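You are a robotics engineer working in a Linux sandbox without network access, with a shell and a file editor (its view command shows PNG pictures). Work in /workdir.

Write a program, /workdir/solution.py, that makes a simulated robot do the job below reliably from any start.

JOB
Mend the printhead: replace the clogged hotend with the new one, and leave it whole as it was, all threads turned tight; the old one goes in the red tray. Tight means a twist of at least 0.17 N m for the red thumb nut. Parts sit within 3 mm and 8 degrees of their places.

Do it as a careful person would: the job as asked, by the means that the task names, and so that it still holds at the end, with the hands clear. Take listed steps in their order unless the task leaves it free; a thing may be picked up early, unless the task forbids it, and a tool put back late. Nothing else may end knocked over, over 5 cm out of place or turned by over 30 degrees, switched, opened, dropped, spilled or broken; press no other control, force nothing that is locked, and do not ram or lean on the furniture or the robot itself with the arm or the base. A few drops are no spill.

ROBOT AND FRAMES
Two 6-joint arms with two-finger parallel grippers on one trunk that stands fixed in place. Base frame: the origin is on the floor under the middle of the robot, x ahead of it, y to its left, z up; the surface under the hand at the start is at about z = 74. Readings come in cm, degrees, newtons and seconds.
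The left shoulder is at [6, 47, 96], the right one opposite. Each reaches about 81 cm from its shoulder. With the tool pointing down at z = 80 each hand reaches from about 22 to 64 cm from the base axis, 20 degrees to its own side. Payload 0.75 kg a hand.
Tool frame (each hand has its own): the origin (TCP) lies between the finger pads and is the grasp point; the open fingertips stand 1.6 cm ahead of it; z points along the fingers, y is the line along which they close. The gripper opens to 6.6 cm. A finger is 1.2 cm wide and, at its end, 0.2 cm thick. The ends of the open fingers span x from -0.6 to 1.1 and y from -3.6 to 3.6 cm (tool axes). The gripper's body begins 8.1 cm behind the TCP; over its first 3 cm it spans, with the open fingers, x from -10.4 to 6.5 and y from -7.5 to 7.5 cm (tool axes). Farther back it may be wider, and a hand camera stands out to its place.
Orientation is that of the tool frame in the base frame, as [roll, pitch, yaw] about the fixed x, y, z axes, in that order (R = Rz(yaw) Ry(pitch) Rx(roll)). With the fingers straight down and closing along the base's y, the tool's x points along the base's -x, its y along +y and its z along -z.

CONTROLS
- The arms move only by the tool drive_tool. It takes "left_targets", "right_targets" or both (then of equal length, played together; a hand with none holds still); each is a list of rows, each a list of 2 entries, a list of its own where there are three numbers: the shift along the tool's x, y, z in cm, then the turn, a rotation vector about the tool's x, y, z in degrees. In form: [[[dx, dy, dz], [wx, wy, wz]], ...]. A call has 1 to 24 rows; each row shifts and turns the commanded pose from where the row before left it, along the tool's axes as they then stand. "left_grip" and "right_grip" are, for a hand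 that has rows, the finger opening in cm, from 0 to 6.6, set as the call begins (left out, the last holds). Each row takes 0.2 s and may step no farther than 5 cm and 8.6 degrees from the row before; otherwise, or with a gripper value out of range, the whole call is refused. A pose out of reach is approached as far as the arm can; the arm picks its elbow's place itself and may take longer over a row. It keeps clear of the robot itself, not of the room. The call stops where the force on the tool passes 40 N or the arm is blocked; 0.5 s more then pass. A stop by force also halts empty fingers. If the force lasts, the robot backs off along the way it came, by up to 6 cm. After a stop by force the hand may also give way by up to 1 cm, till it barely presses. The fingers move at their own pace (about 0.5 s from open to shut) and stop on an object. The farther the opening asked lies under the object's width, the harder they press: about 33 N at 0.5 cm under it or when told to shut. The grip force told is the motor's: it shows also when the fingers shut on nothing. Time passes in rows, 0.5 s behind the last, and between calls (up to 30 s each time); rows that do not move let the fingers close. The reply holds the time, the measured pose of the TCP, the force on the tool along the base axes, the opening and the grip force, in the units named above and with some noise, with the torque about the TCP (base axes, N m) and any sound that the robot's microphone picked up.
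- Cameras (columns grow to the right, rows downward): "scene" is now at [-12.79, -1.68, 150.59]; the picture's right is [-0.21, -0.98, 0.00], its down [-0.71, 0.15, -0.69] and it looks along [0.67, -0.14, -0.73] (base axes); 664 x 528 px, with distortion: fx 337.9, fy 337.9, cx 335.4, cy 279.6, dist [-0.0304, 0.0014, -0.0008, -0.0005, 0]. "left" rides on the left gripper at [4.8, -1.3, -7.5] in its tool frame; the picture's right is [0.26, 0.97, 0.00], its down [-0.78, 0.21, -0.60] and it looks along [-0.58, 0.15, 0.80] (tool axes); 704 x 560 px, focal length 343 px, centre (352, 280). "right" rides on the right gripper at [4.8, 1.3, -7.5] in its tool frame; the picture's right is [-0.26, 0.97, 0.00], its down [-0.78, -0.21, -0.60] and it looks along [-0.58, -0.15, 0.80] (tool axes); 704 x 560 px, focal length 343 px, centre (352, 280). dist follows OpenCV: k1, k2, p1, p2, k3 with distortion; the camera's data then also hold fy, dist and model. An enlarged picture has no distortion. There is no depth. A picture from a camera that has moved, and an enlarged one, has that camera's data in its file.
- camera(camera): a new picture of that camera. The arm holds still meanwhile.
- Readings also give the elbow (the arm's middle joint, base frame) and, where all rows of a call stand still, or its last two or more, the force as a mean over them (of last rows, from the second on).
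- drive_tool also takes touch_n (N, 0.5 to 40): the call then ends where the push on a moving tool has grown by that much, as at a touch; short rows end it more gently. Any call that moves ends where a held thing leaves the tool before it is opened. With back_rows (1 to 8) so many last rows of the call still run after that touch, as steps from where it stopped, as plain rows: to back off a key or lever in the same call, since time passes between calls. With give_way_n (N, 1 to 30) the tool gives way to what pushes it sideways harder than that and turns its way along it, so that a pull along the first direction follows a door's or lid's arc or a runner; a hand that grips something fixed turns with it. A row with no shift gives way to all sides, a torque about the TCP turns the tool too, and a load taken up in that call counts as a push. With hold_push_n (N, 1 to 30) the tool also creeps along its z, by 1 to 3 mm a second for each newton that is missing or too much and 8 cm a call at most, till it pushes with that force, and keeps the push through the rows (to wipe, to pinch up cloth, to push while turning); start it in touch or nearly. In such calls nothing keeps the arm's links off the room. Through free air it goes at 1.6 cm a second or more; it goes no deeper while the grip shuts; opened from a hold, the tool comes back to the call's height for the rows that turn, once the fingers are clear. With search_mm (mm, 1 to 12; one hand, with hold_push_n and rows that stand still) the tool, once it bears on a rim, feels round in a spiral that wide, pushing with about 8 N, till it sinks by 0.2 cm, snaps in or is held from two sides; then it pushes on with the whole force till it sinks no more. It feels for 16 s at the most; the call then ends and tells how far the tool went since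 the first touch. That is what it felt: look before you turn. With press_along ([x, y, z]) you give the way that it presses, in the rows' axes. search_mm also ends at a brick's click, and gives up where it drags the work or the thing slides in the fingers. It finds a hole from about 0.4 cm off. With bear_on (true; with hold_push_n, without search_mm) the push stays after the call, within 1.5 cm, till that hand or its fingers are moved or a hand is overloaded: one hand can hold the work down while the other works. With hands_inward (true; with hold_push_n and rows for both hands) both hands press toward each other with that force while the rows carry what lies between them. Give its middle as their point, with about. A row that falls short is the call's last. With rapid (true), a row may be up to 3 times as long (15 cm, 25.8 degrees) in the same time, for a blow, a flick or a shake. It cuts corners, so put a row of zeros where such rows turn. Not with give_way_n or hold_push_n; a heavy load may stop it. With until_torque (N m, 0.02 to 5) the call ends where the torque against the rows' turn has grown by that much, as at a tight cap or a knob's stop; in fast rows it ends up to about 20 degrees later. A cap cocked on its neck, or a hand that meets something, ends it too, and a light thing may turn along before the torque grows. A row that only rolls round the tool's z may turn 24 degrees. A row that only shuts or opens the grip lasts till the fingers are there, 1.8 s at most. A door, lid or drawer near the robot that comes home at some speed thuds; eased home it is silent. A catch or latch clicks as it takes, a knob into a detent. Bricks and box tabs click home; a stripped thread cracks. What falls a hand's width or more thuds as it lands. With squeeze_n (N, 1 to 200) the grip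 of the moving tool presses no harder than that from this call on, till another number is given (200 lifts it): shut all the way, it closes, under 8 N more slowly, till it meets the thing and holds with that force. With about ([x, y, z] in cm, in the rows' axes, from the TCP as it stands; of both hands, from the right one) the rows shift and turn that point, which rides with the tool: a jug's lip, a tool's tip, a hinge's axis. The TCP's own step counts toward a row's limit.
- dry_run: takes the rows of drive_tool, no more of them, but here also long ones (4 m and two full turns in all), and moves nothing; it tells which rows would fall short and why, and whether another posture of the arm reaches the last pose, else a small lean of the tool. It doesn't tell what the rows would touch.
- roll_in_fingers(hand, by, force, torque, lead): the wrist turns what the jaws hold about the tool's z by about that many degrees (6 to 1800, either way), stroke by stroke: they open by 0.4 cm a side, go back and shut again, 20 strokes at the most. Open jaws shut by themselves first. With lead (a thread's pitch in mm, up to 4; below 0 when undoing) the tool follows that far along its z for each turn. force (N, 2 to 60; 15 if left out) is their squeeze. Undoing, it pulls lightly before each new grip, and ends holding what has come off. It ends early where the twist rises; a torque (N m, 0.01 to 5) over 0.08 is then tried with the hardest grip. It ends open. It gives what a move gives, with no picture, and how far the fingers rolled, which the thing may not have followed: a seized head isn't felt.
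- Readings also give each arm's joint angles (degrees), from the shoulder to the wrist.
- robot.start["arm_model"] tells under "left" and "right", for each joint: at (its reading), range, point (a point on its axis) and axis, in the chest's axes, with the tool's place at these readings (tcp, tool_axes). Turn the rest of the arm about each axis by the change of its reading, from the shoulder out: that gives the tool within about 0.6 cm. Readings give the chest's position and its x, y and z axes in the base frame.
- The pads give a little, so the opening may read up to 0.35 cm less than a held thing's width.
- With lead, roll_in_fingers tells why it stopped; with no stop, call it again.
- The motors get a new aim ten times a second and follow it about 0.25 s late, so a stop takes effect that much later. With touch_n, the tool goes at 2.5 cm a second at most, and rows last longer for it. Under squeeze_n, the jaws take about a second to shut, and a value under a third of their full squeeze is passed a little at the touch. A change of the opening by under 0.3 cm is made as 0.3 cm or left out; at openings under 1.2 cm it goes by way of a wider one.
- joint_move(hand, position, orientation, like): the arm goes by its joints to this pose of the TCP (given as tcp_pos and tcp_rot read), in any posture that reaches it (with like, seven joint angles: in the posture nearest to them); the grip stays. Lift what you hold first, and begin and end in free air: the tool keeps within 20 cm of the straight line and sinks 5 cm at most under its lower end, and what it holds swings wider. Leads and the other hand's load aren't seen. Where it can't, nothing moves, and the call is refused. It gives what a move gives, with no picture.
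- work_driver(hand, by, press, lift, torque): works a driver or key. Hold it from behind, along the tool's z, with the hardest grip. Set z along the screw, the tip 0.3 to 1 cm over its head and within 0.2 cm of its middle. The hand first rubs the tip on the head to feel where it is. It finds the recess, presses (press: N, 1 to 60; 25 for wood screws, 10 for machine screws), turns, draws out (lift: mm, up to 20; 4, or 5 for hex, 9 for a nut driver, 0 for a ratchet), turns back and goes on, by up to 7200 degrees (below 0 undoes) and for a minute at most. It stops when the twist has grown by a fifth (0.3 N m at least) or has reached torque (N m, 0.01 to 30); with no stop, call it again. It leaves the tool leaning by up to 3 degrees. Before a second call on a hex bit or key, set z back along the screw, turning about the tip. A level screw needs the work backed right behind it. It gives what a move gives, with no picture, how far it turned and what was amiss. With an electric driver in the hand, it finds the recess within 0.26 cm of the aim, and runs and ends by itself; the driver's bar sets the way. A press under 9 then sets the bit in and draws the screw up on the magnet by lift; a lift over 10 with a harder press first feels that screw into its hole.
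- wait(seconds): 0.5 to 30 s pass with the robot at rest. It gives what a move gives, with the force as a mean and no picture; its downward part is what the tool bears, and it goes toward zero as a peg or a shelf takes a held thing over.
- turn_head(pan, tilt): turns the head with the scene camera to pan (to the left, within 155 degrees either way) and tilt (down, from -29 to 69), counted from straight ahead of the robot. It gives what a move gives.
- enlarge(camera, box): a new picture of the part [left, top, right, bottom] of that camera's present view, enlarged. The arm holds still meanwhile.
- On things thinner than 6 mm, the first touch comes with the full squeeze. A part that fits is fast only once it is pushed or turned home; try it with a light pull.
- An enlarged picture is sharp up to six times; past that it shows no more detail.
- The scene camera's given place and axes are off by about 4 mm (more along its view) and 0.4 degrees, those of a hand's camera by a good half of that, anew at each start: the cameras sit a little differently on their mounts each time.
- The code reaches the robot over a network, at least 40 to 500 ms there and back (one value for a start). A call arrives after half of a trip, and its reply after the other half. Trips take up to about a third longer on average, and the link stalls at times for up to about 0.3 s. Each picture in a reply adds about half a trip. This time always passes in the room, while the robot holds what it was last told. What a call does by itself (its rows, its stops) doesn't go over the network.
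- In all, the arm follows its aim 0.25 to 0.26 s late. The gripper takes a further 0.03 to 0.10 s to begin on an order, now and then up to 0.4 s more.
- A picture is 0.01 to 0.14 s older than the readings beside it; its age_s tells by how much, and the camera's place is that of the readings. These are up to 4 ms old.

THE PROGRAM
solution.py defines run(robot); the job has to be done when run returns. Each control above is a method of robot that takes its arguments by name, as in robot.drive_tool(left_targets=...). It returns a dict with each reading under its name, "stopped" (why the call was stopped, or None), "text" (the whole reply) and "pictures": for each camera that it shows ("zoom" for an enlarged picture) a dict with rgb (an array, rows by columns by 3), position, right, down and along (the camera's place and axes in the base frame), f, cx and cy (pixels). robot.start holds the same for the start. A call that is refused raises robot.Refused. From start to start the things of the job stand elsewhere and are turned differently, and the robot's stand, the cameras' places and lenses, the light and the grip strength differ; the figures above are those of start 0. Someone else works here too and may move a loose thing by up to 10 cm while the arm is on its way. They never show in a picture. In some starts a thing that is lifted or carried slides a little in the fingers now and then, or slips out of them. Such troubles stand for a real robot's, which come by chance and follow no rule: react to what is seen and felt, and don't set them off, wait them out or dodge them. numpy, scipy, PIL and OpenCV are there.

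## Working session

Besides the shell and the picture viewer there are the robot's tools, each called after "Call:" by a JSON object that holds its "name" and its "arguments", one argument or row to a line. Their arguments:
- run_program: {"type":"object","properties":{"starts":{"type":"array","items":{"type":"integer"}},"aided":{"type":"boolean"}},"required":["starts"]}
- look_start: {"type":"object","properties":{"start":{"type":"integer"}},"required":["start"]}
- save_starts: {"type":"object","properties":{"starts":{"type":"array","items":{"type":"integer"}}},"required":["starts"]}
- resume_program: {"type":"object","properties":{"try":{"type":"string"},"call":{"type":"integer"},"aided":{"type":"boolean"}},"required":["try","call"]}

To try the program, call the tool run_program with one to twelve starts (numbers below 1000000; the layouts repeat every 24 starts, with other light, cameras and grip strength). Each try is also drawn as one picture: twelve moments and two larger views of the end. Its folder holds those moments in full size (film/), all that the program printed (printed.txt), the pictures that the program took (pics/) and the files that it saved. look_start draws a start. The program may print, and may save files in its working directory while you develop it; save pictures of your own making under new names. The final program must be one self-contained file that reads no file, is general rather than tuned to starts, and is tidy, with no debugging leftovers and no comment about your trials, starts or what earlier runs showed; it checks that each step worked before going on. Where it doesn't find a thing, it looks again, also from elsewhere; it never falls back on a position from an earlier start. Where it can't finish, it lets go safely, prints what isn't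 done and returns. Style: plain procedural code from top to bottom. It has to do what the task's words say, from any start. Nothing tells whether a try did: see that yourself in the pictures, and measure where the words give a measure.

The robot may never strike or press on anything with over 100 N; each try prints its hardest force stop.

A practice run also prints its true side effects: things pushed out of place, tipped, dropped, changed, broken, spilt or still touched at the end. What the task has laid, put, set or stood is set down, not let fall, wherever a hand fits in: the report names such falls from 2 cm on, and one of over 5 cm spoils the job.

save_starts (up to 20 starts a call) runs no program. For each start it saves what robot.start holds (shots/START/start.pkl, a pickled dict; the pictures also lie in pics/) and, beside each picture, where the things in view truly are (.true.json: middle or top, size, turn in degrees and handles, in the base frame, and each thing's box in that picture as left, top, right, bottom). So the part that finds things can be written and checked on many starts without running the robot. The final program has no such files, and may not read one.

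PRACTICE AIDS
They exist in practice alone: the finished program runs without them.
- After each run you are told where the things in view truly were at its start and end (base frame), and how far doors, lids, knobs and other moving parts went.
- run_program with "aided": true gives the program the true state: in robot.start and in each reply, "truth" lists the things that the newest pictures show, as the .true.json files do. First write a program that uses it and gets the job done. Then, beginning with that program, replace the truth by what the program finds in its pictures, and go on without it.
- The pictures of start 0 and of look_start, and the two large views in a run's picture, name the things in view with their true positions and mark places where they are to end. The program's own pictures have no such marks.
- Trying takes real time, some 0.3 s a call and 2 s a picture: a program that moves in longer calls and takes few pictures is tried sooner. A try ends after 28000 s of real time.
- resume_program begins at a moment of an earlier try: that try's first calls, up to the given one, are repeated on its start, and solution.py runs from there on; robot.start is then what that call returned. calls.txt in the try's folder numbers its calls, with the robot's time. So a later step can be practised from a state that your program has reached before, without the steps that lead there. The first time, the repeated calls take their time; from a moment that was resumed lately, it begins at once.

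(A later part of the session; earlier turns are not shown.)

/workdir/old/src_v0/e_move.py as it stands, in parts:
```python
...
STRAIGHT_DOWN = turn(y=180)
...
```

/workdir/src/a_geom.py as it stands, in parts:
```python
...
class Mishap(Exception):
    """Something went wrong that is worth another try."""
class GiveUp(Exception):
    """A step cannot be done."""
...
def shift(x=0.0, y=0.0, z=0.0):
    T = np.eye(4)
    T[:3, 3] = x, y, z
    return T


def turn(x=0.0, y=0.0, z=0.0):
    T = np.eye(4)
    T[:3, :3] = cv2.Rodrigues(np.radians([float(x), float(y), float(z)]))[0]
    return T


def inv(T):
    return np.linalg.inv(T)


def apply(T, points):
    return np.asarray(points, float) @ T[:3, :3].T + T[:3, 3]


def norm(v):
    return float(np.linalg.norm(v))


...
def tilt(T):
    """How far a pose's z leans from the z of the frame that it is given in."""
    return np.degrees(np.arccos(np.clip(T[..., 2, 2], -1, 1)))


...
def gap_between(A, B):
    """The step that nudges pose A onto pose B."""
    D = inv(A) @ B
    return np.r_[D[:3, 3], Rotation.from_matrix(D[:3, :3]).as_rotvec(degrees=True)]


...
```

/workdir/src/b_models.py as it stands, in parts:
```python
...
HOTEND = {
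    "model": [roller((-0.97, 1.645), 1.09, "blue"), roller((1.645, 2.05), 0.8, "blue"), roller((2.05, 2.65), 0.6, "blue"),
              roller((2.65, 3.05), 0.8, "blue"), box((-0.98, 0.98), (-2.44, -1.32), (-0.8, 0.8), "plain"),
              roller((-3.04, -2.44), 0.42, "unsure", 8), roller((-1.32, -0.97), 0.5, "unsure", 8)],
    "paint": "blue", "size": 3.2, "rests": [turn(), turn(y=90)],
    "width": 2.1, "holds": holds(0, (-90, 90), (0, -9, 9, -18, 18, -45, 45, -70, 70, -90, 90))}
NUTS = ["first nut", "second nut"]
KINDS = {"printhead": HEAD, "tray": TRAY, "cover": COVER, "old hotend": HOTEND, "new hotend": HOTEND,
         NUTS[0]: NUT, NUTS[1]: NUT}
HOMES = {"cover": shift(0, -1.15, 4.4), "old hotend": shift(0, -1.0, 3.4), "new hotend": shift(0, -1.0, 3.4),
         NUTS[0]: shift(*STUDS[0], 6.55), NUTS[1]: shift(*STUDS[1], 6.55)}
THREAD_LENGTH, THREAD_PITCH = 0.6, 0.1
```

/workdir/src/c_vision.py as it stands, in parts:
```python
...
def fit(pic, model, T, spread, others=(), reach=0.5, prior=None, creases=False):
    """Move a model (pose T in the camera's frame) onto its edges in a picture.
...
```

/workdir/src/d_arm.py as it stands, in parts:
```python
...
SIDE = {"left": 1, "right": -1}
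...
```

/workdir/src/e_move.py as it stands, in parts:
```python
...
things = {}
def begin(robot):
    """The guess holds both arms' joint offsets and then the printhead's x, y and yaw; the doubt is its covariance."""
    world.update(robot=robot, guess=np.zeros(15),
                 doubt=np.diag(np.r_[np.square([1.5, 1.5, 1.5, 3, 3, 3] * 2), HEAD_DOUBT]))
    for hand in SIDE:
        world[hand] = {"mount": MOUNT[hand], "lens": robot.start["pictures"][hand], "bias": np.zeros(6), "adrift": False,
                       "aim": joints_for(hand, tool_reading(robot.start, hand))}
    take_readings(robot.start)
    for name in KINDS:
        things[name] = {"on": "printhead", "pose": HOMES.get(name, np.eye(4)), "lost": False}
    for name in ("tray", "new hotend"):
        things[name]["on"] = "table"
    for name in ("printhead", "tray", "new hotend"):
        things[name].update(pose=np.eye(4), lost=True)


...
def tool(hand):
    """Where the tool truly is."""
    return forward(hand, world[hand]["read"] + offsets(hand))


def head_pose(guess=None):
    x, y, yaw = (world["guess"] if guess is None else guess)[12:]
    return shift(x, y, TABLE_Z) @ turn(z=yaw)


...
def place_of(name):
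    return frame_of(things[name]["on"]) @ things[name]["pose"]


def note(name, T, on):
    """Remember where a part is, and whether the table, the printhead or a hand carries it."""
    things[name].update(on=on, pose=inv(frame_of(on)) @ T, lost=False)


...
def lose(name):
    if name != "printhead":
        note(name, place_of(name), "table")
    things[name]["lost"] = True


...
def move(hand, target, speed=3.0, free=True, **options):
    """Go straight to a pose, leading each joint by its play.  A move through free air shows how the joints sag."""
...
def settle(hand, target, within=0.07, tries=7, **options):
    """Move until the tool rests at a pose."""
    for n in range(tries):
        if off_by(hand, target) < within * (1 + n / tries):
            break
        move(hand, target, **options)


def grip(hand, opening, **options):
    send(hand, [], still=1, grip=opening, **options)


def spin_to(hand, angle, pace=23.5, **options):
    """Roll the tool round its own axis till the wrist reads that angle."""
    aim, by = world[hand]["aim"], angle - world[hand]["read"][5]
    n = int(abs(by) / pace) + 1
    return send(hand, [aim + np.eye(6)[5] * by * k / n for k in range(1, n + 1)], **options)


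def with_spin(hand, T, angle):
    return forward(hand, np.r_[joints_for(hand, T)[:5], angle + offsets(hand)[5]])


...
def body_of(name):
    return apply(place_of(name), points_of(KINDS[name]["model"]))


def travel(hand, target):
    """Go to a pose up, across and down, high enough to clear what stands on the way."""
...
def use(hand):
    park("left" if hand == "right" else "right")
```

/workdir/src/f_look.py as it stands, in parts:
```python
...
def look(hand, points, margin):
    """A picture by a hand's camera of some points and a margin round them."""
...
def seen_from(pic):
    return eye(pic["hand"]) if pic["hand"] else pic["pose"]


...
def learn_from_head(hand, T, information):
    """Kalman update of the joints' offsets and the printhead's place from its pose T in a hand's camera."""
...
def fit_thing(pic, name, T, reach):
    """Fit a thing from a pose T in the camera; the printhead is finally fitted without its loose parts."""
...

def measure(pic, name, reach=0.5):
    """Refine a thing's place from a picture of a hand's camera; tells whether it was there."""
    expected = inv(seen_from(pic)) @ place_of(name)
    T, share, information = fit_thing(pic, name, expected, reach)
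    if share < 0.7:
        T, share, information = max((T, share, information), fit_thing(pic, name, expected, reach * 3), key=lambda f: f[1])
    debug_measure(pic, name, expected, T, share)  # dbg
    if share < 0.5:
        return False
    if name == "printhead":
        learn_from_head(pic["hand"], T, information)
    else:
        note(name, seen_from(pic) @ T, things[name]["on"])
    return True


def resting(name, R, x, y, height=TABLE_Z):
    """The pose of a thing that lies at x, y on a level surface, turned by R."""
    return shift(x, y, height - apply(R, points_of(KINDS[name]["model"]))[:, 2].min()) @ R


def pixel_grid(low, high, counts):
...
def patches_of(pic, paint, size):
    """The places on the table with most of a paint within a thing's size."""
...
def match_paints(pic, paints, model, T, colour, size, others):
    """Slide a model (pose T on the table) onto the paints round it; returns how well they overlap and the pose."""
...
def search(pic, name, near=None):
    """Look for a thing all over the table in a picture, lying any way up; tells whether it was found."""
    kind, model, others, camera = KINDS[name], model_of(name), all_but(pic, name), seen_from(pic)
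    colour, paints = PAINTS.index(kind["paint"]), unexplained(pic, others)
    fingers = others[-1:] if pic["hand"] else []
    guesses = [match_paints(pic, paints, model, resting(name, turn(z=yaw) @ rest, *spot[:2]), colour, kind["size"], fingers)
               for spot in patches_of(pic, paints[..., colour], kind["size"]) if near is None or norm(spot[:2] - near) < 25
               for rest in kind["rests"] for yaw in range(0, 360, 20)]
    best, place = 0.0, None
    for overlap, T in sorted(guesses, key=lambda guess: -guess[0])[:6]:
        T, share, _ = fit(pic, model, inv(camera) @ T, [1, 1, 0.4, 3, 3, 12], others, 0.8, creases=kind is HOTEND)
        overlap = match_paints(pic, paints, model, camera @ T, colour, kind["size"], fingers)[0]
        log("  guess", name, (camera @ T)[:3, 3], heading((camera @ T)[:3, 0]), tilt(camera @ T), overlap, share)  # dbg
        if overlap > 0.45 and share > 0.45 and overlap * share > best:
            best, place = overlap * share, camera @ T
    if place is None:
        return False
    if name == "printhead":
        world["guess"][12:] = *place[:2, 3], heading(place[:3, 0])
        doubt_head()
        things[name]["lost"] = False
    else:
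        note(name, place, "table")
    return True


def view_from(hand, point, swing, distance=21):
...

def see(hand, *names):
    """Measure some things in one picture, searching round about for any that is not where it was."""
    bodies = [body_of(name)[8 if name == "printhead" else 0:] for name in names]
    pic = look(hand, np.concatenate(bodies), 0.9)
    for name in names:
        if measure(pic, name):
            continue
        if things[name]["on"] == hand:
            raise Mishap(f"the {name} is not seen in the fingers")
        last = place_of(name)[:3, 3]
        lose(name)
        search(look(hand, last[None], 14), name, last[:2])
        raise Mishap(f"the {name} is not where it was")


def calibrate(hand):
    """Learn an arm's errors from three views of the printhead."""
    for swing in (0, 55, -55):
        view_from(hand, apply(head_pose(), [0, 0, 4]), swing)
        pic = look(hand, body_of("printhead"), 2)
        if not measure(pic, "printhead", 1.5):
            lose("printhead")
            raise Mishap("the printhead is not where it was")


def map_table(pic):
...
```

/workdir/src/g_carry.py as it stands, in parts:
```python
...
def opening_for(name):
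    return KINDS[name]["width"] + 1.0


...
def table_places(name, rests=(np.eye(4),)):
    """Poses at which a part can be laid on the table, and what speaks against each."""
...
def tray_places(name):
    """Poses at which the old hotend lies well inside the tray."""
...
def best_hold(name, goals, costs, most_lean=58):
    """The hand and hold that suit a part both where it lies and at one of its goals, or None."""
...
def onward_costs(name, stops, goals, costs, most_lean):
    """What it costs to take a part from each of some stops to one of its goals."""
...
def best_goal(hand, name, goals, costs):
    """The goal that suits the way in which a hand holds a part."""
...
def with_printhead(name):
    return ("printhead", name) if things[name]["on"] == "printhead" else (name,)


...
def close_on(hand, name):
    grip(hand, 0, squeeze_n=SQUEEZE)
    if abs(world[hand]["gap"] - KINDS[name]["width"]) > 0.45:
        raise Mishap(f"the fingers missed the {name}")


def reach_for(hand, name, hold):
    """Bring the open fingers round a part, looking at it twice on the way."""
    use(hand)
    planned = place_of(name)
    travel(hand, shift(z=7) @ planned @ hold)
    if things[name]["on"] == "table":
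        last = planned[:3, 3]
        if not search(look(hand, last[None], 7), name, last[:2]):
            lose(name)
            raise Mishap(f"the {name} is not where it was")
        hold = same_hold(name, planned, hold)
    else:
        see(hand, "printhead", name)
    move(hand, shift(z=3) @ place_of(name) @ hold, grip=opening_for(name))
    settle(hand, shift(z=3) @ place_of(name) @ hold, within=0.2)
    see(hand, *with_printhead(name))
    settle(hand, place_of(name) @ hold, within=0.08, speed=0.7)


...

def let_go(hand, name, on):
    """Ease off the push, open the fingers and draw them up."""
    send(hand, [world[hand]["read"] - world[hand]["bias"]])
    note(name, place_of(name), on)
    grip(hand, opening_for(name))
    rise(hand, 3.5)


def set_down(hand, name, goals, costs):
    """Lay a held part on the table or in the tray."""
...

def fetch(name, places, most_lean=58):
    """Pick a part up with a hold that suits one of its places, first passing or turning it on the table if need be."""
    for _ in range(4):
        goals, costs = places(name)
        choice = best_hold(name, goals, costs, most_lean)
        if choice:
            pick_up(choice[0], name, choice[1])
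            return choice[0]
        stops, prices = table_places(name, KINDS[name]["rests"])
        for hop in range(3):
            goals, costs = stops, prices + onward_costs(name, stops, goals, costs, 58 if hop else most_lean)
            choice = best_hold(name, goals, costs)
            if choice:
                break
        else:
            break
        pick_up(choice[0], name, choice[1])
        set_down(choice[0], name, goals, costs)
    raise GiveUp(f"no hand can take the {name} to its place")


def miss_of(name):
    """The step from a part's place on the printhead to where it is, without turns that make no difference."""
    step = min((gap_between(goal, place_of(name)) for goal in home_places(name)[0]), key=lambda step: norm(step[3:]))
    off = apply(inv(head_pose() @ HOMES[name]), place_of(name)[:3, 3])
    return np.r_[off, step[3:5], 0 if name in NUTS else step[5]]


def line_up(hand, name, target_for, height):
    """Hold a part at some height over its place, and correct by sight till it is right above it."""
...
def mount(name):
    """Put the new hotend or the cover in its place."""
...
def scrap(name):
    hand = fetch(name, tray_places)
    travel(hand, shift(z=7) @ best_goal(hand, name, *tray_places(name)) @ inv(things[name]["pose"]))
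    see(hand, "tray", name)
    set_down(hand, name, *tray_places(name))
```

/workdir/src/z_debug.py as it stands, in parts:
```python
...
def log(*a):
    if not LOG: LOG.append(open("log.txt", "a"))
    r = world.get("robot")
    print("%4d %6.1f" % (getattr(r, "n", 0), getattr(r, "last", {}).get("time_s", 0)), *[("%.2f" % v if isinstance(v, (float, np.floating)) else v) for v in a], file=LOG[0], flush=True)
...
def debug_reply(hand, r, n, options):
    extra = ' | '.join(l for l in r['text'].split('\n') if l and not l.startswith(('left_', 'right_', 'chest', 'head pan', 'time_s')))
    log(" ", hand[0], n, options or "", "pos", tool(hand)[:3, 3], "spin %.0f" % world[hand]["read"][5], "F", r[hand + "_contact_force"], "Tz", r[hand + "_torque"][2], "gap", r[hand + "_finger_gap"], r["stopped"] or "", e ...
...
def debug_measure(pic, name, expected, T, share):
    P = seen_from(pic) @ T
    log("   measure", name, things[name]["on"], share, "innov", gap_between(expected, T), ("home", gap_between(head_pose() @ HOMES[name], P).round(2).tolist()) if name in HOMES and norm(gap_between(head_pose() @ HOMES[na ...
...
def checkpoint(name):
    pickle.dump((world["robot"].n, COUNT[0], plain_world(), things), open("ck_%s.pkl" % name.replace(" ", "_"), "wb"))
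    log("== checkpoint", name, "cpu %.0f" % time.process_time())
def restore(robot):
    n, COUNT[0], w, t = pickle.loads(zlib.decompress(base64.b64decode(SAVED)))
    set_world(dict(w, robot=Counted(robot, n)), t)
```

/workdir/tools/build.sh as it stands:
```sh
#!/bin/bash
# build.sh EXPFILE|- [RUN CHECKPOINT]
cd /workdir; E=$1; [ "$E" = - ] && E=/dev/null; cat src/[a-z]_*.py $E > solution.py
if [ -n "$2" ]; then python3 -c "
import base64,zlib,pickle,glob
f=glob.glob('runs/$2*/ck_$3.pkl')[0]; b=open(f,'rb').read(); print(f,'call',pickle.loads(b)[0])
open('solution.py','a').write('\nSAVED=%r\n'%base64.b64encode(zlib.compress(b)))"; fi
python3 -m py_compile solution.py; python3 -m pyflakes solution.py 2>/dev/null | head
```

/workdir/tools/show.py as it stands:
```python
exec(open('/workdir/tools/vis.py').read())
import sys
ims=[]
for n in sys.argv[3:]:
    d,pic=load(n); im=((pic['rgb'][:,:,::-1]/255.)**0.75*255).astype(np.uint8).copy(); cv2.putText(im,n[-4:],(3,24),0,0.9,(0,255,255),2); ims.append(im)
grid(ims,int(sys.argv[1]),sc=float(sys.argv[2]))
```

View /workdir/view/a.png

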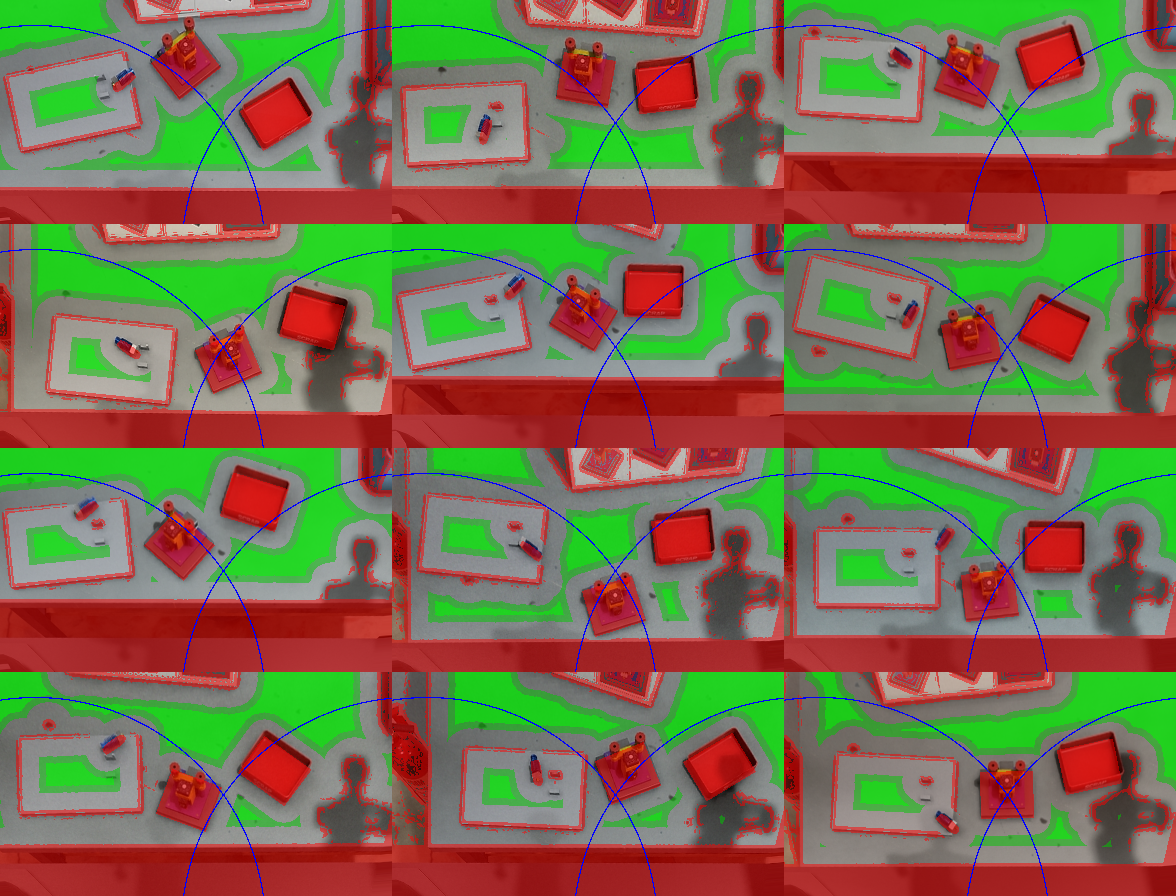

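Call:
{"name": "resume_program", "arguments": {
  "try": "012_start1",
  "call": 235
}}

```text
start 1: the program ran to its end; ended at 441 s after 27 calls; force stops 0; side effects: head clogged is still touched; picture: runs/014_start1/film.png
truly, at the start (base frame, cm): printhead middle [38.2, 3.9, 77.1], turned -51.0 degrees; new hotend middle [36.0, 35.4, 75.7], turned 39.0 degrees; fan cover middle [38.1, 3.9, 78.1], turned -51.0 degrees; red thumb nut middle [37.4, 7.2, 80.6], turned -51.0 degrees; red thumb nut middle [41.3, 2.4, 80.6], turned -51.0 degrees; clogged hotend middle [37.5, 3.4, 77.4], turned -51.0 degrees; red tray top [44.9, -19.3, 74.4], turned -56.0 degrees; spares board middle [36.3, 33.9, 75.1], turned -101.0 degrees; red tray middle [44.9, -19.3, 75.2], turned -56.0 degrees
truly, at the end (base frame, cm): printhead middle [38.3, 4.0, 77.1], turned -51.0 degrees; new hotend middle [36.0, 35.4, 75.7], turned 39.0 degrees; fan cover middle [47.9, 15.4, 76.3], turned -70.0 degrees; red thumb nut middle [31.0, 17.1, 75.1], turned 113.0 degrees; red thumb nut middle [37.1, 16.1, 75.1], turned -55.0 degrees; clogged hotend middle [43.2, -18.1, 82.5], turned -59.0 degrees; red tray top [44.9, -19.3, 74.4], turned -56.0 degrees; red tray middle [44.9, -19.3, 75.2], turned -56.0 degrees; spares board middle [36.3, 33.9, 75.1], turned -101.0 degrees; printhead leaflet middle [73.4, 4.4, 87.3], turned -76.0 degrees; orange t-shirt middle [61.1, -52.2, 77.6], its own corners (two of the hem, then the upper outer ends) [[61.5, -60.1, 74.5], [60.7, -52.9, 74.5], [70.9, -47.3, 74.5], [53.4, -57.7, 74.5]], the middle of its top edge [63.3, -43.8, 74.9], 21% lying open; laundry bin middle [62.0, -52.5, 78.2], turned 0.0 degrees
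Traceback (most recent call last):
  File "solution.py", line 1197, in run
    scrap("old hotend")
    ~~~~~^^^^^^^^^^^^^^
  File "solution.py", line 1128, in scrap
    see(hand, "tray", name)
    ~~~^^^^^^^^^^^^^^^^^^^^
  File "solution.py", line 838, in see
    raise Mishap(f"the {name} is not where it was")
<run_path>.Mishap: the tray is not where it was
```

```bash
cd /workdir && cut -c1-230 runs/014_start1/log.txt | grep -v guess | head -70; grep guess runs/014_start1/log.txt | tail -13; ls runs/014_start1; python3 tools/show.py 3 0.66 014_start1/p062 014_start1/p063 014_start1/p064 014_start1/p065 014_start1/p066
```

```text
 236  404.5   l 5  pos [35.05 39.62 89.1 ] spin -76 F [-0.8, 0.1, -5.2] Tz -0.05 gap 6.59  left joints allow a turn about the tool's z of: [100.0, -250.0]
 236  404.5      off [ 0.12  0.04 -0.08 -0.37  0.06 -0.05] 
 237  408.2   l 15  pos [ 27.88  42.21 101.94] spin 8 F [-0.1, -1.0, -3.9] Tz -0.01 gap 6.59  left joints allow a turn about the tool's z of: [180.0, -160.0]
 237  408.2      off [ 0.12  0.21  0.06  0.36 -0.25  0.15] 
 238  409.5   r 3  pos [ 27.99 -41.87 101.96] spin 12 F [4.5, 0.7, 1.0] Tz 0.00 gap 6.59  right joints allow a turn about the tool's z of: [160.0, -180.0]
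 238  409.5      off [ 0.01  0.13  0.04 -0.92 -0.1  -0.14] 
 241  410.9 [p057]
 241  410.9 tray True [ 43.93 -17.89  73.86]
 241  410.9 new hotend True [35.55 36.42 75.16]
 242  410.9 [p058]
 242  410.9 mount right [ 0.   -0.11 -0.01  0.2   0.1  -0.11] 1.00
 243  416.1   r 16  pos [33.17 -0.05 87.51] spin 3 F [-6.1, -11.9, -1.1] Tz 0.01 gap 6.59  right joints allow a turn about the tool's z of: [170.0, -170.0]
 243  416.1      off [0.12 0.28 0.79 0.66 1.04 0.36] 
 244  416.1 [p059]
 244  416.1    measure printhead printhead 0.99 innov [ 0.68 -0.34 -0.07 -1.36 -1.44  0.62] [38.5   3.19 73.93]
 245  419.3   r 10  pos [38.99 -1.52 88.44] spin -56 F [-8.3, -12.5, -1.0] Tz 0.02 gap 6.59  right joints allow a turn about the tool's z of: [230.0, -120.0]
 245  419.3      off [-0.14  0.01  0.01 -0.19  0.22  0.19] 
 246  419.3 [p060]
 246  419.3    measure printhead printhead 0.87 innov [ 0.12  0.08  0.02  0.16 -0.15  0.12] [38.88  4.2  74.02]
 247  424.0   r 18  pos [32.86  4.96 88.17] spin 57 F [-1.1, -1.1, 1.2] Tz 0.04 gap 6.59  right joints allow a turn about the tool's z of: [110.0, -230.0]
 247  424.0      off [-0.31 -0.09  0.04  0.   -0.36  0.18] 
 248  424.0 [p061]
 248  424.0    measure printhead printhead 0.93 innov [-0.22 -0.08  0.03 -0.34  0.29 -0.08] [38.56  4.34 74.03]
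 248  424.0 == checkpoint cal cpu 2
 248  424.0 hold old hotend right 40 0.07 lean 0.00 0.00 [ 43.93 -17.89  75.49]
 249  427.0   r 9  pos [30.66 -7.27 83.44] spin 38 F [4.7, 7.1, -1.8] Tz -0.03 gap 6.59  right joints allow a turn about the tool's z of: [130.0, -210.0]
 249  427.0      off [ 0.31  0.14 -0.2  -0.15 -0.12 -0.09] 
 250  427.0 [p062]
 251  429.1   r 3 {'right_grip': 3.1} pos [31.38 -7.09 79.23] spin 40 F [-3.5, -5.4, 1.9] Tz -0.04 gap 3.10  right joints allow a turn about the tool's z of: [130.0, -210.0]
 251  429.1      off [ 0.12 -0.09 -0.01 -0.06  0.32 -0.41] 
 252  429.1 [p063]
 252  429.1    measure old hotend table 0.95 innov [ 0.07 -0.01 -0.01  0.05 17.69  3.16] [31.48 -7.06 75.05]
 253  431.4   r 6  pos [31.62 -7.29 76.22] spin 14 F [5.7, 6.0, -5.0] Tz 0.05 gap 3.10  right joints allow a turn about the tool's z of: [160.0, -190.0]
 253  431.4      off [-0.06  0.08 -0.05  0.29 -0.04  0.21] 
 254  432.3   r 1  pos [31.61 -7.37 76.11] spin 13 F [4.3, 6.6, -4.8] Tz 0.08 gap 3.10  right joints allow a turn about the tool's z of: [160.0, -180.0]
 254  432.3      off [-0.02 -0.02  0.04 -0.14 -0.27  0.05] 
 255  433.6   r 1 {'squeeze_n': 22, 'right_grip': 0.0} pos [31.59 -7.45 76.13] spin 13 F [1.3, 3.0, 0.0] Tz -0.02 gap 2.08  right joints allow a turn about the tool's z of: [160.0, -180.0]
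 256  435.0   r 3  pos [31.52 -7.37 77.08] spin 14 F [3.9, 4.7, -5.5] Tz -0.11 gap 2.08  right joints allow a turn about the tool's z of: [160.0, -190.0]
 256  435.0      off [ 0.04  0.08  0.08 -0.14  0.14 -0.1 ] 
 257  436.9   r 6  pos [31.63 -7.49 79.33] spin 15 F [2.4, 3.7, -4.8] Tz -0.07 gap 2.08  right joints allow a turn about the tool's z of: [160.0, -190.0]
 257  436.9      off [-0.02 -0.05 -0.01 -0.26  0.    0.14] 
 258  436.9 [p064]
 258  436.9    measure old hotend right 0.94 innov [ 0.06  0.   -0.01 -0.1  -0.42  0.1 ] [31.5  -7.2  78.24]
 259  438.2   r 1  pos [31.51 -7.63 80.59] spin 16 F [0.7, 1.0, -5.8] Tz -0.08 gap 2.08  right joints allow a turn about the tool's z of: [160.0, -190.0]
 259  438.2      off [ 0.11 -0.08  0.09  0.05  0.22  0.01] 
 260  440.3   r 7  pos [ 43.81 -17.97  83.61] spin 6 F [-5.7, -4.7, -0.1] Tz -0.02 gap 2.08  right joints allow a turn about the tool's z of: [170.0, -180.0]
 260  440.3      off [ 0.12  0.03  0.04 -0.21  0.09  0.48] 
 261  440.3 [p065]
 261  440.3    measure tray table 0.00 innov [ 0.  0.  0. -0.  0.  0.] [ 43.93 -17.89  73.86]
 262  440.3 [p066]
 262  440.3 Traceback (most recent call last):
  File "solution.py", line 1197, in run
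    scrap("old hotend")
    ~~~~~^^^^^^^^^^^^^^
  File "solution.py", line 1128, in scrap
    see(hand, "tray", name)
    ~~~^^^^^^^^^^^^^^^^^^^^
  File "solution.py", line 838, in see
    raise Mishap(f"the {name} is not where it was")
<run_path>.Mishap: the tray is not where it was

 241  410.9   guess new hotend [34.45 37.76 75.14] 131.32 89.99 0.66 0.40
 250  427.0   guess old hotend [31.44 -6.96 75.07] -45.09 89.45 0.73 0.40
 250  427.0   guess old hotend [31.46 -6.99 75.06] -72.61 1.02 0.77 0.58
 250  427.0   guess old hotend [31.52 -7.09 75.04] -68.09 1.82 0.78 0.55
 250  427.0   guess old hotend [31.52 -7.12 74.95] 47.00 91.62 0.75 0.38
 250  427.0   guess old hotend [33.03 -6.38 75.02] 118.52 0.28 0.65 0.15
 250  427.0   guess old hotend [33.26 -6.19 74.98] 24.76 90.07 0.63 0.23
 262  440.3   guess tray [ 45.37 -19.25  73.92] 124.14 0.40 0.73 0.92
 262  440.3   guess tray [ 45.35 -19.27  73.93] -55.86 0.50 0.73 0.93
 262  440.3   guess tray [ 44.62 -19.76  73.91] 124.09 0.31 0.68 0.53
 262  440.3   guess tray [ 44.62 -19.76  73.91] -55.91 0.31 0.68 0.53
 262  440.3   guess tray [ 44.31 -19.89  73.98] 157.96 0.17 0.58 0.03
 262  440.3   guess tray [ 44.43 -19.86  74.04] -21.60 0.23 0.58 0.03
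calls.txt
ck_cal.pkl
film
film.png
log.txt
p057.pkl
p058.pkl
p059.pkl
p060.pkl
p061.pkl
p062.pkl
p063.pkl
p064.pkl
p065.pkl
p066.pkl
pics
printed.txt
solution.py
```

View /workdir/view/a.png

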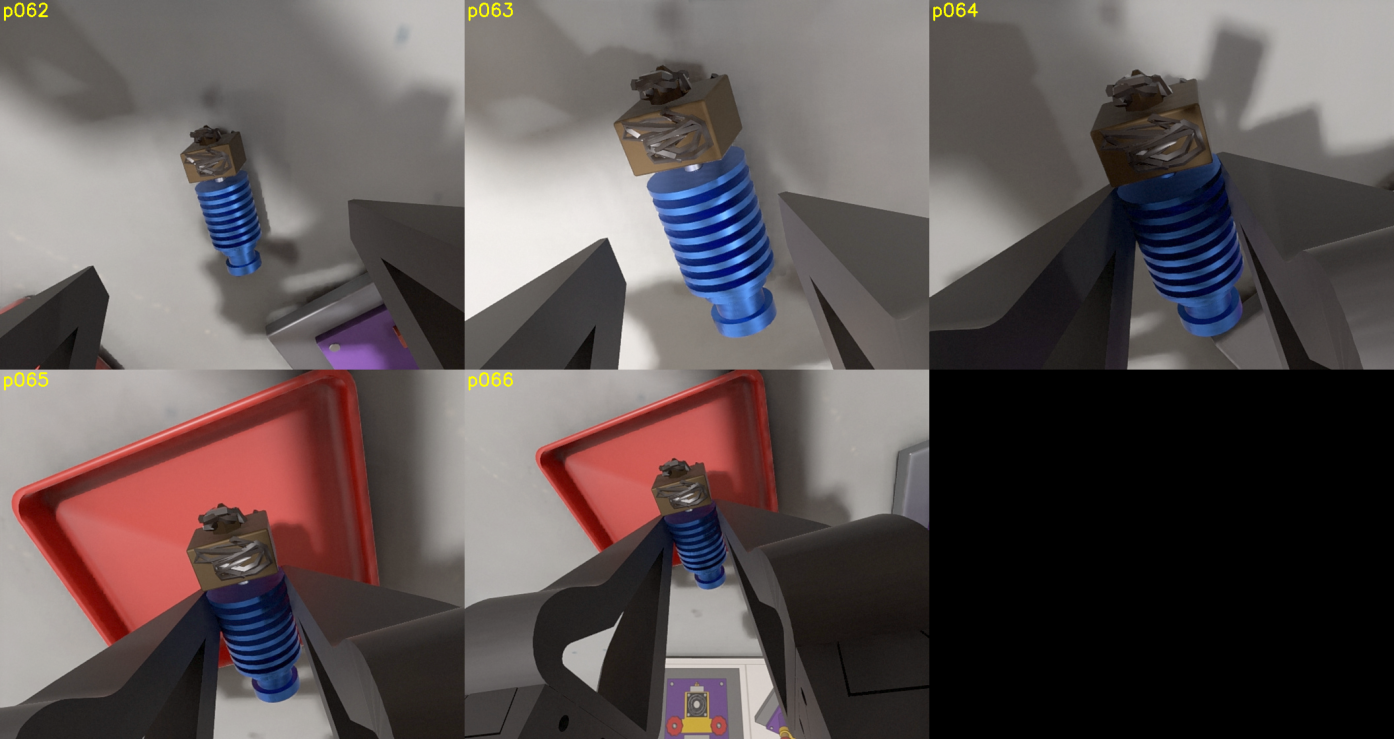

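```bash
cd /workdir && python3 - <<'EOF'
def sub(f,a,b,cnt=1):
    s=open(f).read(); assert a in s,(f,a); open(f,'w').write(s.replace(a,b,cnt))
def between(f,a,b,new):
    s=open(f).read(); i=s.index(a); j=s.index(b,i); open(f,'w').write(s[:i]+new+s[j:])
sub('src/b_models.py','"rests": [turn(), turn(y=90)],','"rests": [turn(), turn(y=17), turn(y=-17), turn(y=90)],')
sub('src/z_debug.py',"'head pan', 'time_s')","'head pan', 'time_s', 'left joints', 'right joints')")
f='src/f_look.py'
between(f,'def measure(','def resting(','''def measure(pic, name, reach=0.5):
    """Refine a thing's place from a picture of a hand's camera; tells whether it was there."""
    expected = inv(seen_from(pic)) @ place_of(name)
    starts = [(expected, reach), (expected, reach * 3)]
    if KINDS[name] is HOTEND:
        starts += [(expected @ turn(y=roll), reach) for roll in (-17, 17, -34, 34)]
    T, share, information = expected, 0.0, None
    for start in starts:
        if share < 0.8:
            T, share, information = max((T, share, information), fit_thing(pic, name, *start), key=lambda f: f[1])
    debug_measure(pic, name, expected, T, share)  # dbg
    if share < 0.5:
        return False
    if name == "printhead":
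        learn_from_head(pic["hand"], T, information)
    else:
        note(name, seen_from(pic) @ T, things[name]["on"])
    return True


''')
between(f,'    guesses = [match_paints(','        T, share, _ = fit(pic, model, inv(camera)','''    spots = [spot for spot in patches_of(pic, paints[..., colour], kind["size"]) if near is None or norm(spot[:2] - near) < 25]
    guesses = []
    for rest in kind["rests"]:
        tried = [match_paints(pic, paints, model, resting(name, turn(z=yaw) @ rest, *spot[:2]), colour, kind["size"], fingers)
                 for spot in spots for yaw in range(0, 360, 20)]
        guesses += sorted(tried, key=lambda guess: -guess[0])[:4]
    best, place = 0.0, None
    for _, T in guesses:
''')
sub(f,'''        note(name, place, "table")
    return True
''','''        note(name, place, "table")
    things[name]["rough"] = not pic["hand"]
    return True
''')
between(f,'def see(','def calibrate(','''def see(hand, *names):
    """Measure some things in one picture, searching round about for any that is not where it was."""
    bodies = [body_of(name)[8 if name == "printhead" else 0:] for name in names]
    pic = look(hand, np.concatenate(bodies), 4 if things[names[0]]["rough"] else 0.9)
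    for name in names:
        if not things[name]["rough"] and measure(pic, name):
            continue
        if things[name]["on"] == hand:
            raise Mishap(f"the {name} is not seen in the fingers")
        last = place_of(name)[:3, 3]
        lose(name)
        if not search(pic, name, last[:2]):
            pic = look(hand, last[None], 14)
            search(pic, name, last[:2])
        if things[name]["lost"] or not measure(pic, name) or norm(place_of(name)[:3, 3] - last) > 3:
            raise Mishap(f"the {name} is not where it was")


''')
sub(f,'''            raise Mishap("the printhead is not where it was")
''','''            raise Mishap("the printhead is not where it was")
        things["printhead"]["rough"] = False
''')
sub('src/e_move.py','"lost": False}','"lost": False, "rough": False}')
f='src/g_carry.py'
between(f,'def reach_for(','def let_go(','''def hover(hand, name, hold):
    """Look at a part from over a hold; tells whether it lies as was thought."""
    use(hand)
    planned = place_of(name)
    travel(hand, shift(z=6) @ planned @ hold)
    see(hand, *with_printhead(name))
    step = gap_between(planned, place_of(name))
    return norm(step[:3]) < 1 and norm(step[3:]) < 7


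def reach_for(hand, name, hold):
    """Bring the open fingers from over a part down round it."""
    move(hand, shift(z=3) @ place_of(name) @ hold, grip=opening_for(name))
    see(hand, *with_printhead(name))
    settle(hand, shift(z=2.2) @ place_of(name) @ hold, within=0.2)
    settle(hand, place_of(name) @ hold, within=0.08, speed=0.7)


def pick_up(hand, name, hold):
    reach_for(hand, name, hold)
    close_on(hand, name)
    note(name, place_of(name), hand)
    start = tool(hand)
    for height in (1.0, 3.2):
        move(hand, shift(z=height) @ start, speed=0.5)
    see(hand, name)


''')
between(f,'def fetch(','def miss_of(','''def plan(name, places, most_lean):
    """The hand and hold for a part, and where to lay it down on the way if no hold suits both ends."""
    goals, costs = places(name)
    choice = best_hold(name, goals, costs, most_lean)
    if choice:
        return *choice, None
    stops, prices = table_places(name, KINDS[name]["rests"])
    for hop in range(3):
        goals, costs = stops, prices + onward_costs(name, stops, goals, costs, 58 if hop else most_lean)
        choice = best_hold(name, goals, costs)
        if choice:
            return *choice, (goals, costs)
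    raise GiveUp(f"no hand can take the {name} to its place")


def fetch(name, places, most_lean=58):
    """Pick a part up with a hold that suits one of its places; returns the hand."""
    for _ in range(9):
        hand, hold, stop = plan(name, places, most_lean)
        if hover(hand, name, hold):
            pick_up(hand, name, hold)
            if stop is None:
                return hand
            set_down(hand, name, *stop)
    raise Mishap(f"the {name} could not be taken the right way")


''')
sub(f,'''    hand = fetch(name, tray_places)
    travel(hand, shift(z=7) @ best_goal(hand, name, *tray_places(name)) @ inv(things[name]["pose"]))
''','''    hand = fetch(name, tray_places)
    travel(hand, shift(z=6) @ best_goal(hand, name, *tray_places(name)) @ inv(things[name]["pose"]))
''')
EOF
cat > src/h_nuts.py <<'EOF'

# ---------------------------------------------------------------- the nuts

STROKE = 163
NUT_HOLD = shift(z=1.82) @ STRAIGHT_DOWN


def height_of(name):
    """How far a nut stands above its seat."""
    return miss_of(name)[2]


def on_stud(hand, name, height, spin):
    """The tool's pose for a nut that stands at some height on its stud."""
    return with_spin(hand, head_pose() @ HOMES[name] @ shift(z=height) @ NUT_HOLD, spin)


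def regrip(hand, name, spin):
    """Let go of a nut, roll the wrist back and grip it anew; returns its height."""
    if things[name]["on"] == hand:
        note(name, place_of(name), "printhead")
        grip(hand, opening_for(name) - 0.3)
    spin_to(hand, spin)
    see(hand, "printhead", name)
    height = height_of(name)
    if norm(miss_of(name)[:2]) > 0.3 or norm(miss_of(name)[3:]) > 8:
        raise Mishap(f"the {name} is not on its stud")
    settle(hand, on_stud(hand, name, height, spin), within=0.09, speed=0.7)
    close_on(hand, name)
    note(name, place_of(name), hand)
    return height


def start_nut(name):
    hand = fetch(name, home_places, most_lean=3)
    first = STROKE * SIDE[hand]

    def target():
        foot = apply(things[name]["pose"], [0, 0, -1.15]) - apply(inv(NUT_HOLD), [0, 0, -1.15])
        return on_stud(hand, name, THREAD_LENGTH, first) @ shift(*-foot)

    spin_to(hand, first)
    travel(hand, shift(z=2.5) @ target())
    see(hand, "printhead", name)
    log("in hand", gap_between(inv(NUT_HOLD), things[name]["pose"])[:3], 180 - tilt(things[name]["pose"]))  # dbg
    line_up(hand, name, target, 0.6)
    checkpoint("over " + name)  # dbg
    move(hand, shift(z=-0.45) @ target(), speed=0.3, free=False)
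    see(hand, "printhead", name)
    spin_to(hand, -first)
    see(hand, "printhead", name)
    checkpoint("started " + name)  # dbg
    return hand

EOF
cat > exp/e12.py <<'EOF'

def run(robot):
    restore(robot)
    for n in things: things[n]["rough"] = n in ("tray", "new hotend")
    try:
        scrap("old hotend")
        checkpoint("scrapped")
        mount("new hotend")
        checkpoint("hotend_in")
        mount("cover")
        checkpoint("cover_on")
        start_nut(NUTS[0])
    except Exception:
        log(traceback.format_exc()); print(traceback.format_exc())
EOF
tools/build.sh exp/e12.py 014 cal
```

```text
runs/014_start1/ck_cal.pkl call 248
```

Call:
{"name": "resume_program", "arguments": {
  "try": "014_start1",
  "call": 248
}}

```text
start 1: the program ran to its end; ended at 455 s after 27 calls; force stops 0; side effects: none; picture: runs/015_start1/film.png
truly, at the start (base frame, cm): printhead middle [38.2, 3.9, 77.1], turned -51.0 degrees; new hotend middle [36.0, 35.4, 75.7], turned 39.0 degrees; fan cover middle [38.1, 3.9, 78.1], turned -51.0 degrees; red thumb nut middle [37.4, 7.2, 80.6], turned -51.0 degrees; red thumb nut middle [41.3, 2.4, 80.6], turned -51.0 degrees; clogged hotend middle [37.5, 3.4, 77.4], turned -51.0 degrees; red tray top [44.9, -19.3, 74.4], turned -56.0 degrees; spares board middle [36.3, 33.9, 75.1], turned -101.0 degrees; red tray middle [44.9, -19.3, 75.2], turned -56.0 degrees
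truly, at the end (base frame, cm): printhead middle [38.3, 4.0, 77.1], turned -51.0 degrees; new hotend middle [36.0, 35.4, 75.7], turned 39.0 degrees; fan cover middle [47.9, 15.4, 76.3], turned -70.0 degrees; red thumb nut middle [31.0, 17.1, 75.1], turned 113.0 degrees; red thumb nut middle [37.1, 16.1, 75.1], turned -55.0 degrees; clogged hotend middle [44.4, -20.1, 75.5], turned -42.0 degrees; red tray top [44.9, -19.3, 74.4], turned -56.0 degrees; red tray middle [44.9, -19.3, 75.2], turned -56.0 degrees; spares board middle [36.3, 33.9, 75.1], turned -101.0 degrees; orange t-shirt middle [61.1, -52.2, 77.6], its own corners (two of the hem, then the upper outer ends) [[61.5, -60.1, 74.5], [60.7, -52.9, 74.5], [70.9, -47.3, 74.5], [53.4, -57.7, 74.5]], the middle of its top edge [63.3, -43.8, 74.9], 21% lying open; laundry bin middle [62.0, -52.5, 78.2], turned 0.0 degrees; printhead leaflet middle [73.4, 4.4, 87.3], turned -76.0 degrees
Traceback (most recent call last):
  File "solution.py", line 1249, in run
    mount("new hotend")
    ~~~~~^^^^^^^^^^^^^^
  File "solution.py", line 1103, in mount
    hand = fetch(name, home_places)
  File "solution.py", line 1076, in fetch
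    hand, hold, stop = plan(name, places, most_lean)
                       ~~~~^^^^^^^^^^^^^^^^^^^^^^^^^
  File "solution.py", line 1070, in plan
    raise GiveUp(f"no hand can take the {name} to its place")
<run_path>.GiveUp: no hand can take the new hotend to its place
```

```bash
cd /workdir && ls runs | tail -3 && cut -c1-200 runs/015_start1/log.txt | grep -v guess | head -70; cat src/g_carry.py | head -100
```

```text
013_start9
014_start1
015_start1
 248  424.2 hold old hotend right 40 0.07 lean 0.00 0.00 [ 43.93 -17.89  75.49]
 249  426.9   r 9  pos [30.67 -7.23 83.79] spin 38 F [5.6, 7.6, -2.5] Tz 0.00 gap 6.59  
 249  426.9      off [ 0.29  0.18 -0.18 -0.24  0.12 -0.39] 
 250  427.8   r 1  pos [30.99 -7.31 82.48] spin 38 F [-0.6, 0.6, 2.7] Tz -0.04 gap 6.59  
 250  427.8      off [ 0.01 -0.01 -0.23 -0.14 -0.36 -0.13] 
 251  427.8 [p062]
 251  427.8    measure old hotend table 0.90 innov [-0.08  0.54 -0.03  0.06 16.87  0.45] [31.48 -7.04 75.06]
 251  427.8 hold old hotend right 94 1.03 lean 7.87 9.00 [ 43.93 -17.89  75.49]
 252  429.6   r 3  pos [31.63 -7.32 82.1 ] spin 30 F [5.2, 6.9, -3.7] Tz 0.04 gap 6.59  
 252  429.6      off [-0.05 -0.17  0.08  0.4   0.07  0.15] 
 253  429.6 [p063]
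 253  429.6    measure old hotend table 0.94 innov [ 0.01 -0.02  0.02 -0.08  0.53 -0.13] [31.47 -7.06 75.08]
 254  431.5   r 1 {'right_grip': 3.1} pos [31.48 -7.33 79.26] spin 28 F [0.3, 0.9, 2.8] Tz 0.07 gap 3.10  
 254  431.5      off [ 0.08 -0.08 -0.05 -0.21  0.03  0.05] 
 255  431.5 [p064]
 255  431.5    measure old hotend table 0.92 innov [ 0.01  0.02  0.01 -0.1  -0.1  -0.02] [31.49 -7.06 75.08]
 256  432.8   r 1  pos [31.46 -7.44 78.31] spin 28 F [-3.4, -4.8, 2.6] Tz 0.01 gap 3.10  
 256  432.8      off [ 0.16 -0.18  0.08  0.1   0.39  0.2 ] 
 257  433.7   r 1  pos [31.6  -7.25 78.35] spin 28 F [-3.7, -5.9, 2.0] Tz -0.02 gap 3.10  
 257  433.7      off [-0.03 -0.05  0.06 -0.08  0.17  0.02] 
 258  435.4   r 5  pos [31.69 -7.15 76.22] spin 28 F [1.3, 1.5, 2.8] Tz 0.00 gap 3.10  
 258  435.4      off [-0.16  0.02  0.   -0.04 -0.14  0.15] 
 259  436.4   r 1  pos [31.58 -7.12 76.18] spin 27 F [3.9, 6.4, -3.6] Tz 0.02 gap 3.10  
 259  436.4      off [-0.06  0.07  0.05 -0.03 -0.12 -0.09] 
 260  437.7   r 1 {'squeeze_n': 22, 'right_grip': 0.0} pos [31.46 -7.17 76.11] spin 27 F [2.0, 1.5, 0.2] Tz 0.04 gap 2.05  
 261  439.0   r 3  pos [31.42 -7.19 76.94] spin 27 F [5.2, 6.4, -5.8] Tz -0.03 gap 2.05  
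 261  439.0      off [ 0.04 -0.03  0.17 -0.2  -0.09 -0.17] 
 262  440.9   r 6  pos [31.33 -7.44 79.04] spin 29 F [0.9, 0.3, -6.1] Tz -0.03 gap 2.05  
 262  440.9      off [ 0.21 -0.24  0.24  0.56  0.32  0.19] 
 263  440.9 [p065]
 263  440.9    measure old hotend right 0.94 innov [-0.07 -0.06 -0.07  0.05 -2.2   0.24] [31.28 -7.3  77.95]
 264  442.3   r 1  pos [31.34 -7.44 80.7 ] spin 29 F [0.3, -0.3, -4.4] Tz -0.05 gap 2.05  
 264  442.3      off [-0.01  0.01 -0.02 -0.12  0.02 -0.2 ] 
 265  444.4   r 7  pos [ 43.62 -17.77  82.51] spin -2 F [-5.8, -5.4, 0.2] Tz -0.02 gap 2.05  
 265  444.4      off [ 0.12  0.21  0.05 -0.46  0.18  0.46] 
 266  444.4 [p066]
 266  444.4    measure tray table 0.81 innov [ 0.    0.   -0.   -0.02 -0.    0.01] [ 44.54 -19.88  73.92]
 266  444.4    measure old hotend right 0.62 innov [ 0.03  0.02 -0.06  0.11  0.85  0.2 ] [ 43.76 -17.89  81.38]
 267  446.1   r 1  pos [ 44.5  -19.51  80.94] spin -5 F [1.2, 0.6, 1.8] Tz -0.08 gap 2.05  
 267  446.1      off [-0.27  0.08 -0.2   0.14 -0.17 -0.37] 
 268  447.0   r 1  pos [ 44.25 -19.74  79.89] spin -5 F [0.7, 0.7, 1.5] Tz 0.00 gap 2.05  
 268  447.0      off [ 0.07  0.15 -0.06 -0.05 -0.19 -0.28] 
 269  447.0 [p067]
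 269  447.0    measure old hotend right 0.63 innov [-0.02 -0.    0.05  0.07 -0.39 -0.04] [ 44.38 -19.87  78.75]
 270  448.6   r 1  pos [ 44.32 -19.84  77.91] spin -5 F [-3.2, -2.0, 2.5] Tz -0.01 gap 2.05  
 270  448.6      off [ 0.09  0.07  0.07  0.06  0.1  -0.09] 
 271  450.5   r 6  pos [ 44.59 -19.73  76.52] spin -4 F [-6.3, -4.3, 10.4] Tz -0.10 gap 2.05  
 271  450.5      off [-0.16 -0.12 -0.37 -0.02 -0.22  0.51] 
 271  450.5 set down at [ 0.16  0.07 -0.07]
 272  451.4   r 1  pos [ 44.61 -19.71  76.53] spin -4 F [-4.4, -3.1, -0.5] Tz 0.09 gap 2.05  
 273  452.9   r 1 {'right_grip': 3.1} pos [ 44.62 -19.71  76.53] spin -4 F [-2.9, -1.6, -0.6] Tz -0.06 gap 3.07  
 274  454.6   r 5  pos [ 44.56 -19.76  79.84] spin -5 F [1.1, 0.9, -4.4] Tz 0.04 gap 3.07  
 274  454.6      off [ 0.07  0.03  0.19 -0.05  0.31 -0.15] 
 275  454.6 [p068]
 275  454.6    measure old hotend table 0.71 innov [ 0.34  0.01 -0.06  0.32 13.62 -0.02] [ 44.99 -20.    75.38]
 275  454.6 == checkpoint scrapped cpu 3
 275  454.6 Traceback (most recent call last):
  File "solution.py", line 1249, in run
    mount("new hotend")
    ~~~~~^^^^^^^^^^^^^^
  File "solution.py", line 1103, in mount
    hand = fetch(name, home_places)
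  File "solution.py", line 1076, in fetch
    hand, hold, stop = plan(name, places, most_lean)
                       ~~~~^^^^^^^^^^^^^^^^^^^^^^^^^
  File "solution.py", line 1070, in plan
    raise GiveUp(f"no hand can take the {name} to its place")
<run_path>.GiveUp: no hand can take the new hotend to its place


# ---------------------------------------------------------------- choosing holds and places

SQUEEZE = 22
GRIPPER_CORNERS = gripper_points(3.2)[ConvexHull(gripper_points(3.2)).vertices]


def opening_for(name):
    return KINDS[name]["width"] + 1.0


def strain(hand, poses, most_lean=58, slack=0):
    """How awkward each of some tool poses is; infinite where the arm cannot work so."""
    _, shoulder, elbow, roll, pitch, spin = (joints_for(hand, poses) - offsets(hand)).T
    lean = 180 - tilt(poses)
    lowest = (poses[:, 2, :3] @ GRIPPER_CORNERS.T).min(1) + poses[:, 2, 3]
    fine = ((shoulder < 66 + slack) & (elbow > 42 - 2 * slack) & (abs(roll) < 100) & (abs(pitch - 68) < 52 + slack)
            & (abs(spin) < 168 + 2 * slack) & (lean < most_lean + 3 * slack) & (lowest > TABLE_Z + 0.1 - 0.2 * slack))
    return np.where(fine, (lean / 12) ** 2 + np.maximum(52 - elbow, 0) / 10 + (spin / 150) ** 2, np.inf)


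def hits(T, name, *but):
    """Whether the gripper, opened for a part, would meet anything at pose T."""
    points = apply(T, gripper_points(opening_for(name)))
    for other in standing(*but):
        local = apply(inv(place_of(other)), points)
        if any(((local @ part["planes"][:, :3].T + part["planes"][:, 3]).max(1) < 0.2).any()
               for part in KINDS[other]["model"]):
            return True
    return False


def table_places(name, rests=(np.eye(4),)):
    """Poses at which a part can be laid on the table, and what speaks against each."""
    free, spots = room(name)[::8, ::8], GRID[::8, ::8, :2]
    need = max(KINDS[name]["size"] + 1.6, 4.3)
    reach = np.min([np.linalg.norm(spots - shoulder[:2], axis=2) for shoulder in SHOULDER.values()], axis=0)
    costs = np.linalg.norm(spots - place_of(name)[:2, 3], axis=2) / 10 + np.maximum(need + 1 - free, 0) * 1.5
    usable = (free > need - 1) & (reach < 61) & (reach > 28)
    if not usable.any():
        raise GiveUp(f"there is no room for the {name}")
    best = np.argsort(costs[usable])[:80]
    lying = [resting(name, turn(z=yaw) @ rest, 0, 0) for rest in rests for yaw in range(0, 360, 30)]
    return (np.array([shift(*spot) @ T for spot in spots[usable][best] for T in lying]),
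            np.repeat(costs[usable][best], len(lying)))


def tray_places(name):
    """Poses at which the old hotend lies well inside the tray."""
    tray = place_of("tray")
    level = shift(*tray[:2, 3]) @ turn(z=heading(tray[:3, 0]))
    poses = [resting(name, turn(z=yaw) @ turn(y=roll), x, y, TABLE_Z + 0.4)
             for x in (-2.5, 0, 2.5) for y in (-1.2, 0, 1.2) for yaw in range(0, 360, 15) for roll in (0, 90, 180, 270)]
    poses = np.array([T for T in poses if (np.abs(apply(T, points_of(HOTEND["model"]))[:, :2]) < [5.2, 3.7]).all()])
    return level @ poses, np.linalg.norm(poses[:, :2, 3], axis=1) / 5


def home_places(name):
    """Poses at which a part is in its place on the printhead."""
    turns = ([turn(z=yaw) for yaw in range(0, 360, 30)] if name in NUTS
             else [turn()] if name == "cover" else [turn(), turn(y=180)])
    return head_pose() @ HOMES[name] @ np.array(turns), np.zeros(len(turns))


def best_hold(name, goals, costs, most_lean=58):
    """The hand and hold that suit a part both where it lies and at one of its goals, or None."""
    here, choices, options = place_of(name), KINDS[name]["holds"], []
    lowered = shift(z=TABLE_Z - body_of(name)[:, 2].min()) if things[name]["on"] == "table" else np.eye(4)
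    for hand in SIDE:
        first = np.maximum(strain(hand, here @ choices), strain(hand, lowered @ here @ choices))
        for k in np.flatnonzero(np.isfinite(first)):
            total = first[k] + costs + strain(hand, goals @ choices[k], most_lean)
            options.append((total.min(), hand, k, total.argmin()))
    for cost, hand, k, j in sorted(options):
        if cost < np.inf and not hits(here @ choices[k], name) and not hits(goals[j] @ choices[k], name, name):
            log("hold", name, hand, k, cost, "lean", 180 - tilt(here @ choices[k]), 180 - tilt(goals[j] @ choices[k]), goals[j][:3, 3])  # dbg
            return hand, choices[k]
    return None


def onward_costs(name, stops, goals, costs, most_lean):
    """What it costs to take a part from each of some stops to one of its goals."""
    best = np.full(len(stops), np.inf)
    for hand in SIDE:
        for hold in KINDS[name]["holds"]:
            upright = tilt(goals @ hold) > 180 - most_lean
            last = (costs[upright] + strain(hand, goals[upright] @ hold)).min() if upright.any() else np.inf
            if last < np.inf:
                best = np.minimum(best, last + strain(hand, stops @ hold))
    return best


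def best_goal(hand, name, goals, costs):
    """The goal that suits the way in which a hand holds a part."""
    tools = goals @ inv(things[name]["pose"])
    total = costs + strain(hand, tools, slack=3)
    for j in np.argsort(total)[:min(np.isfinite(total).sum(), 100)]:
        if not hits(tools[j], name):
            return goals[j]
    raise Mishap(f"the {name} cannot be put in place as it is held")
```

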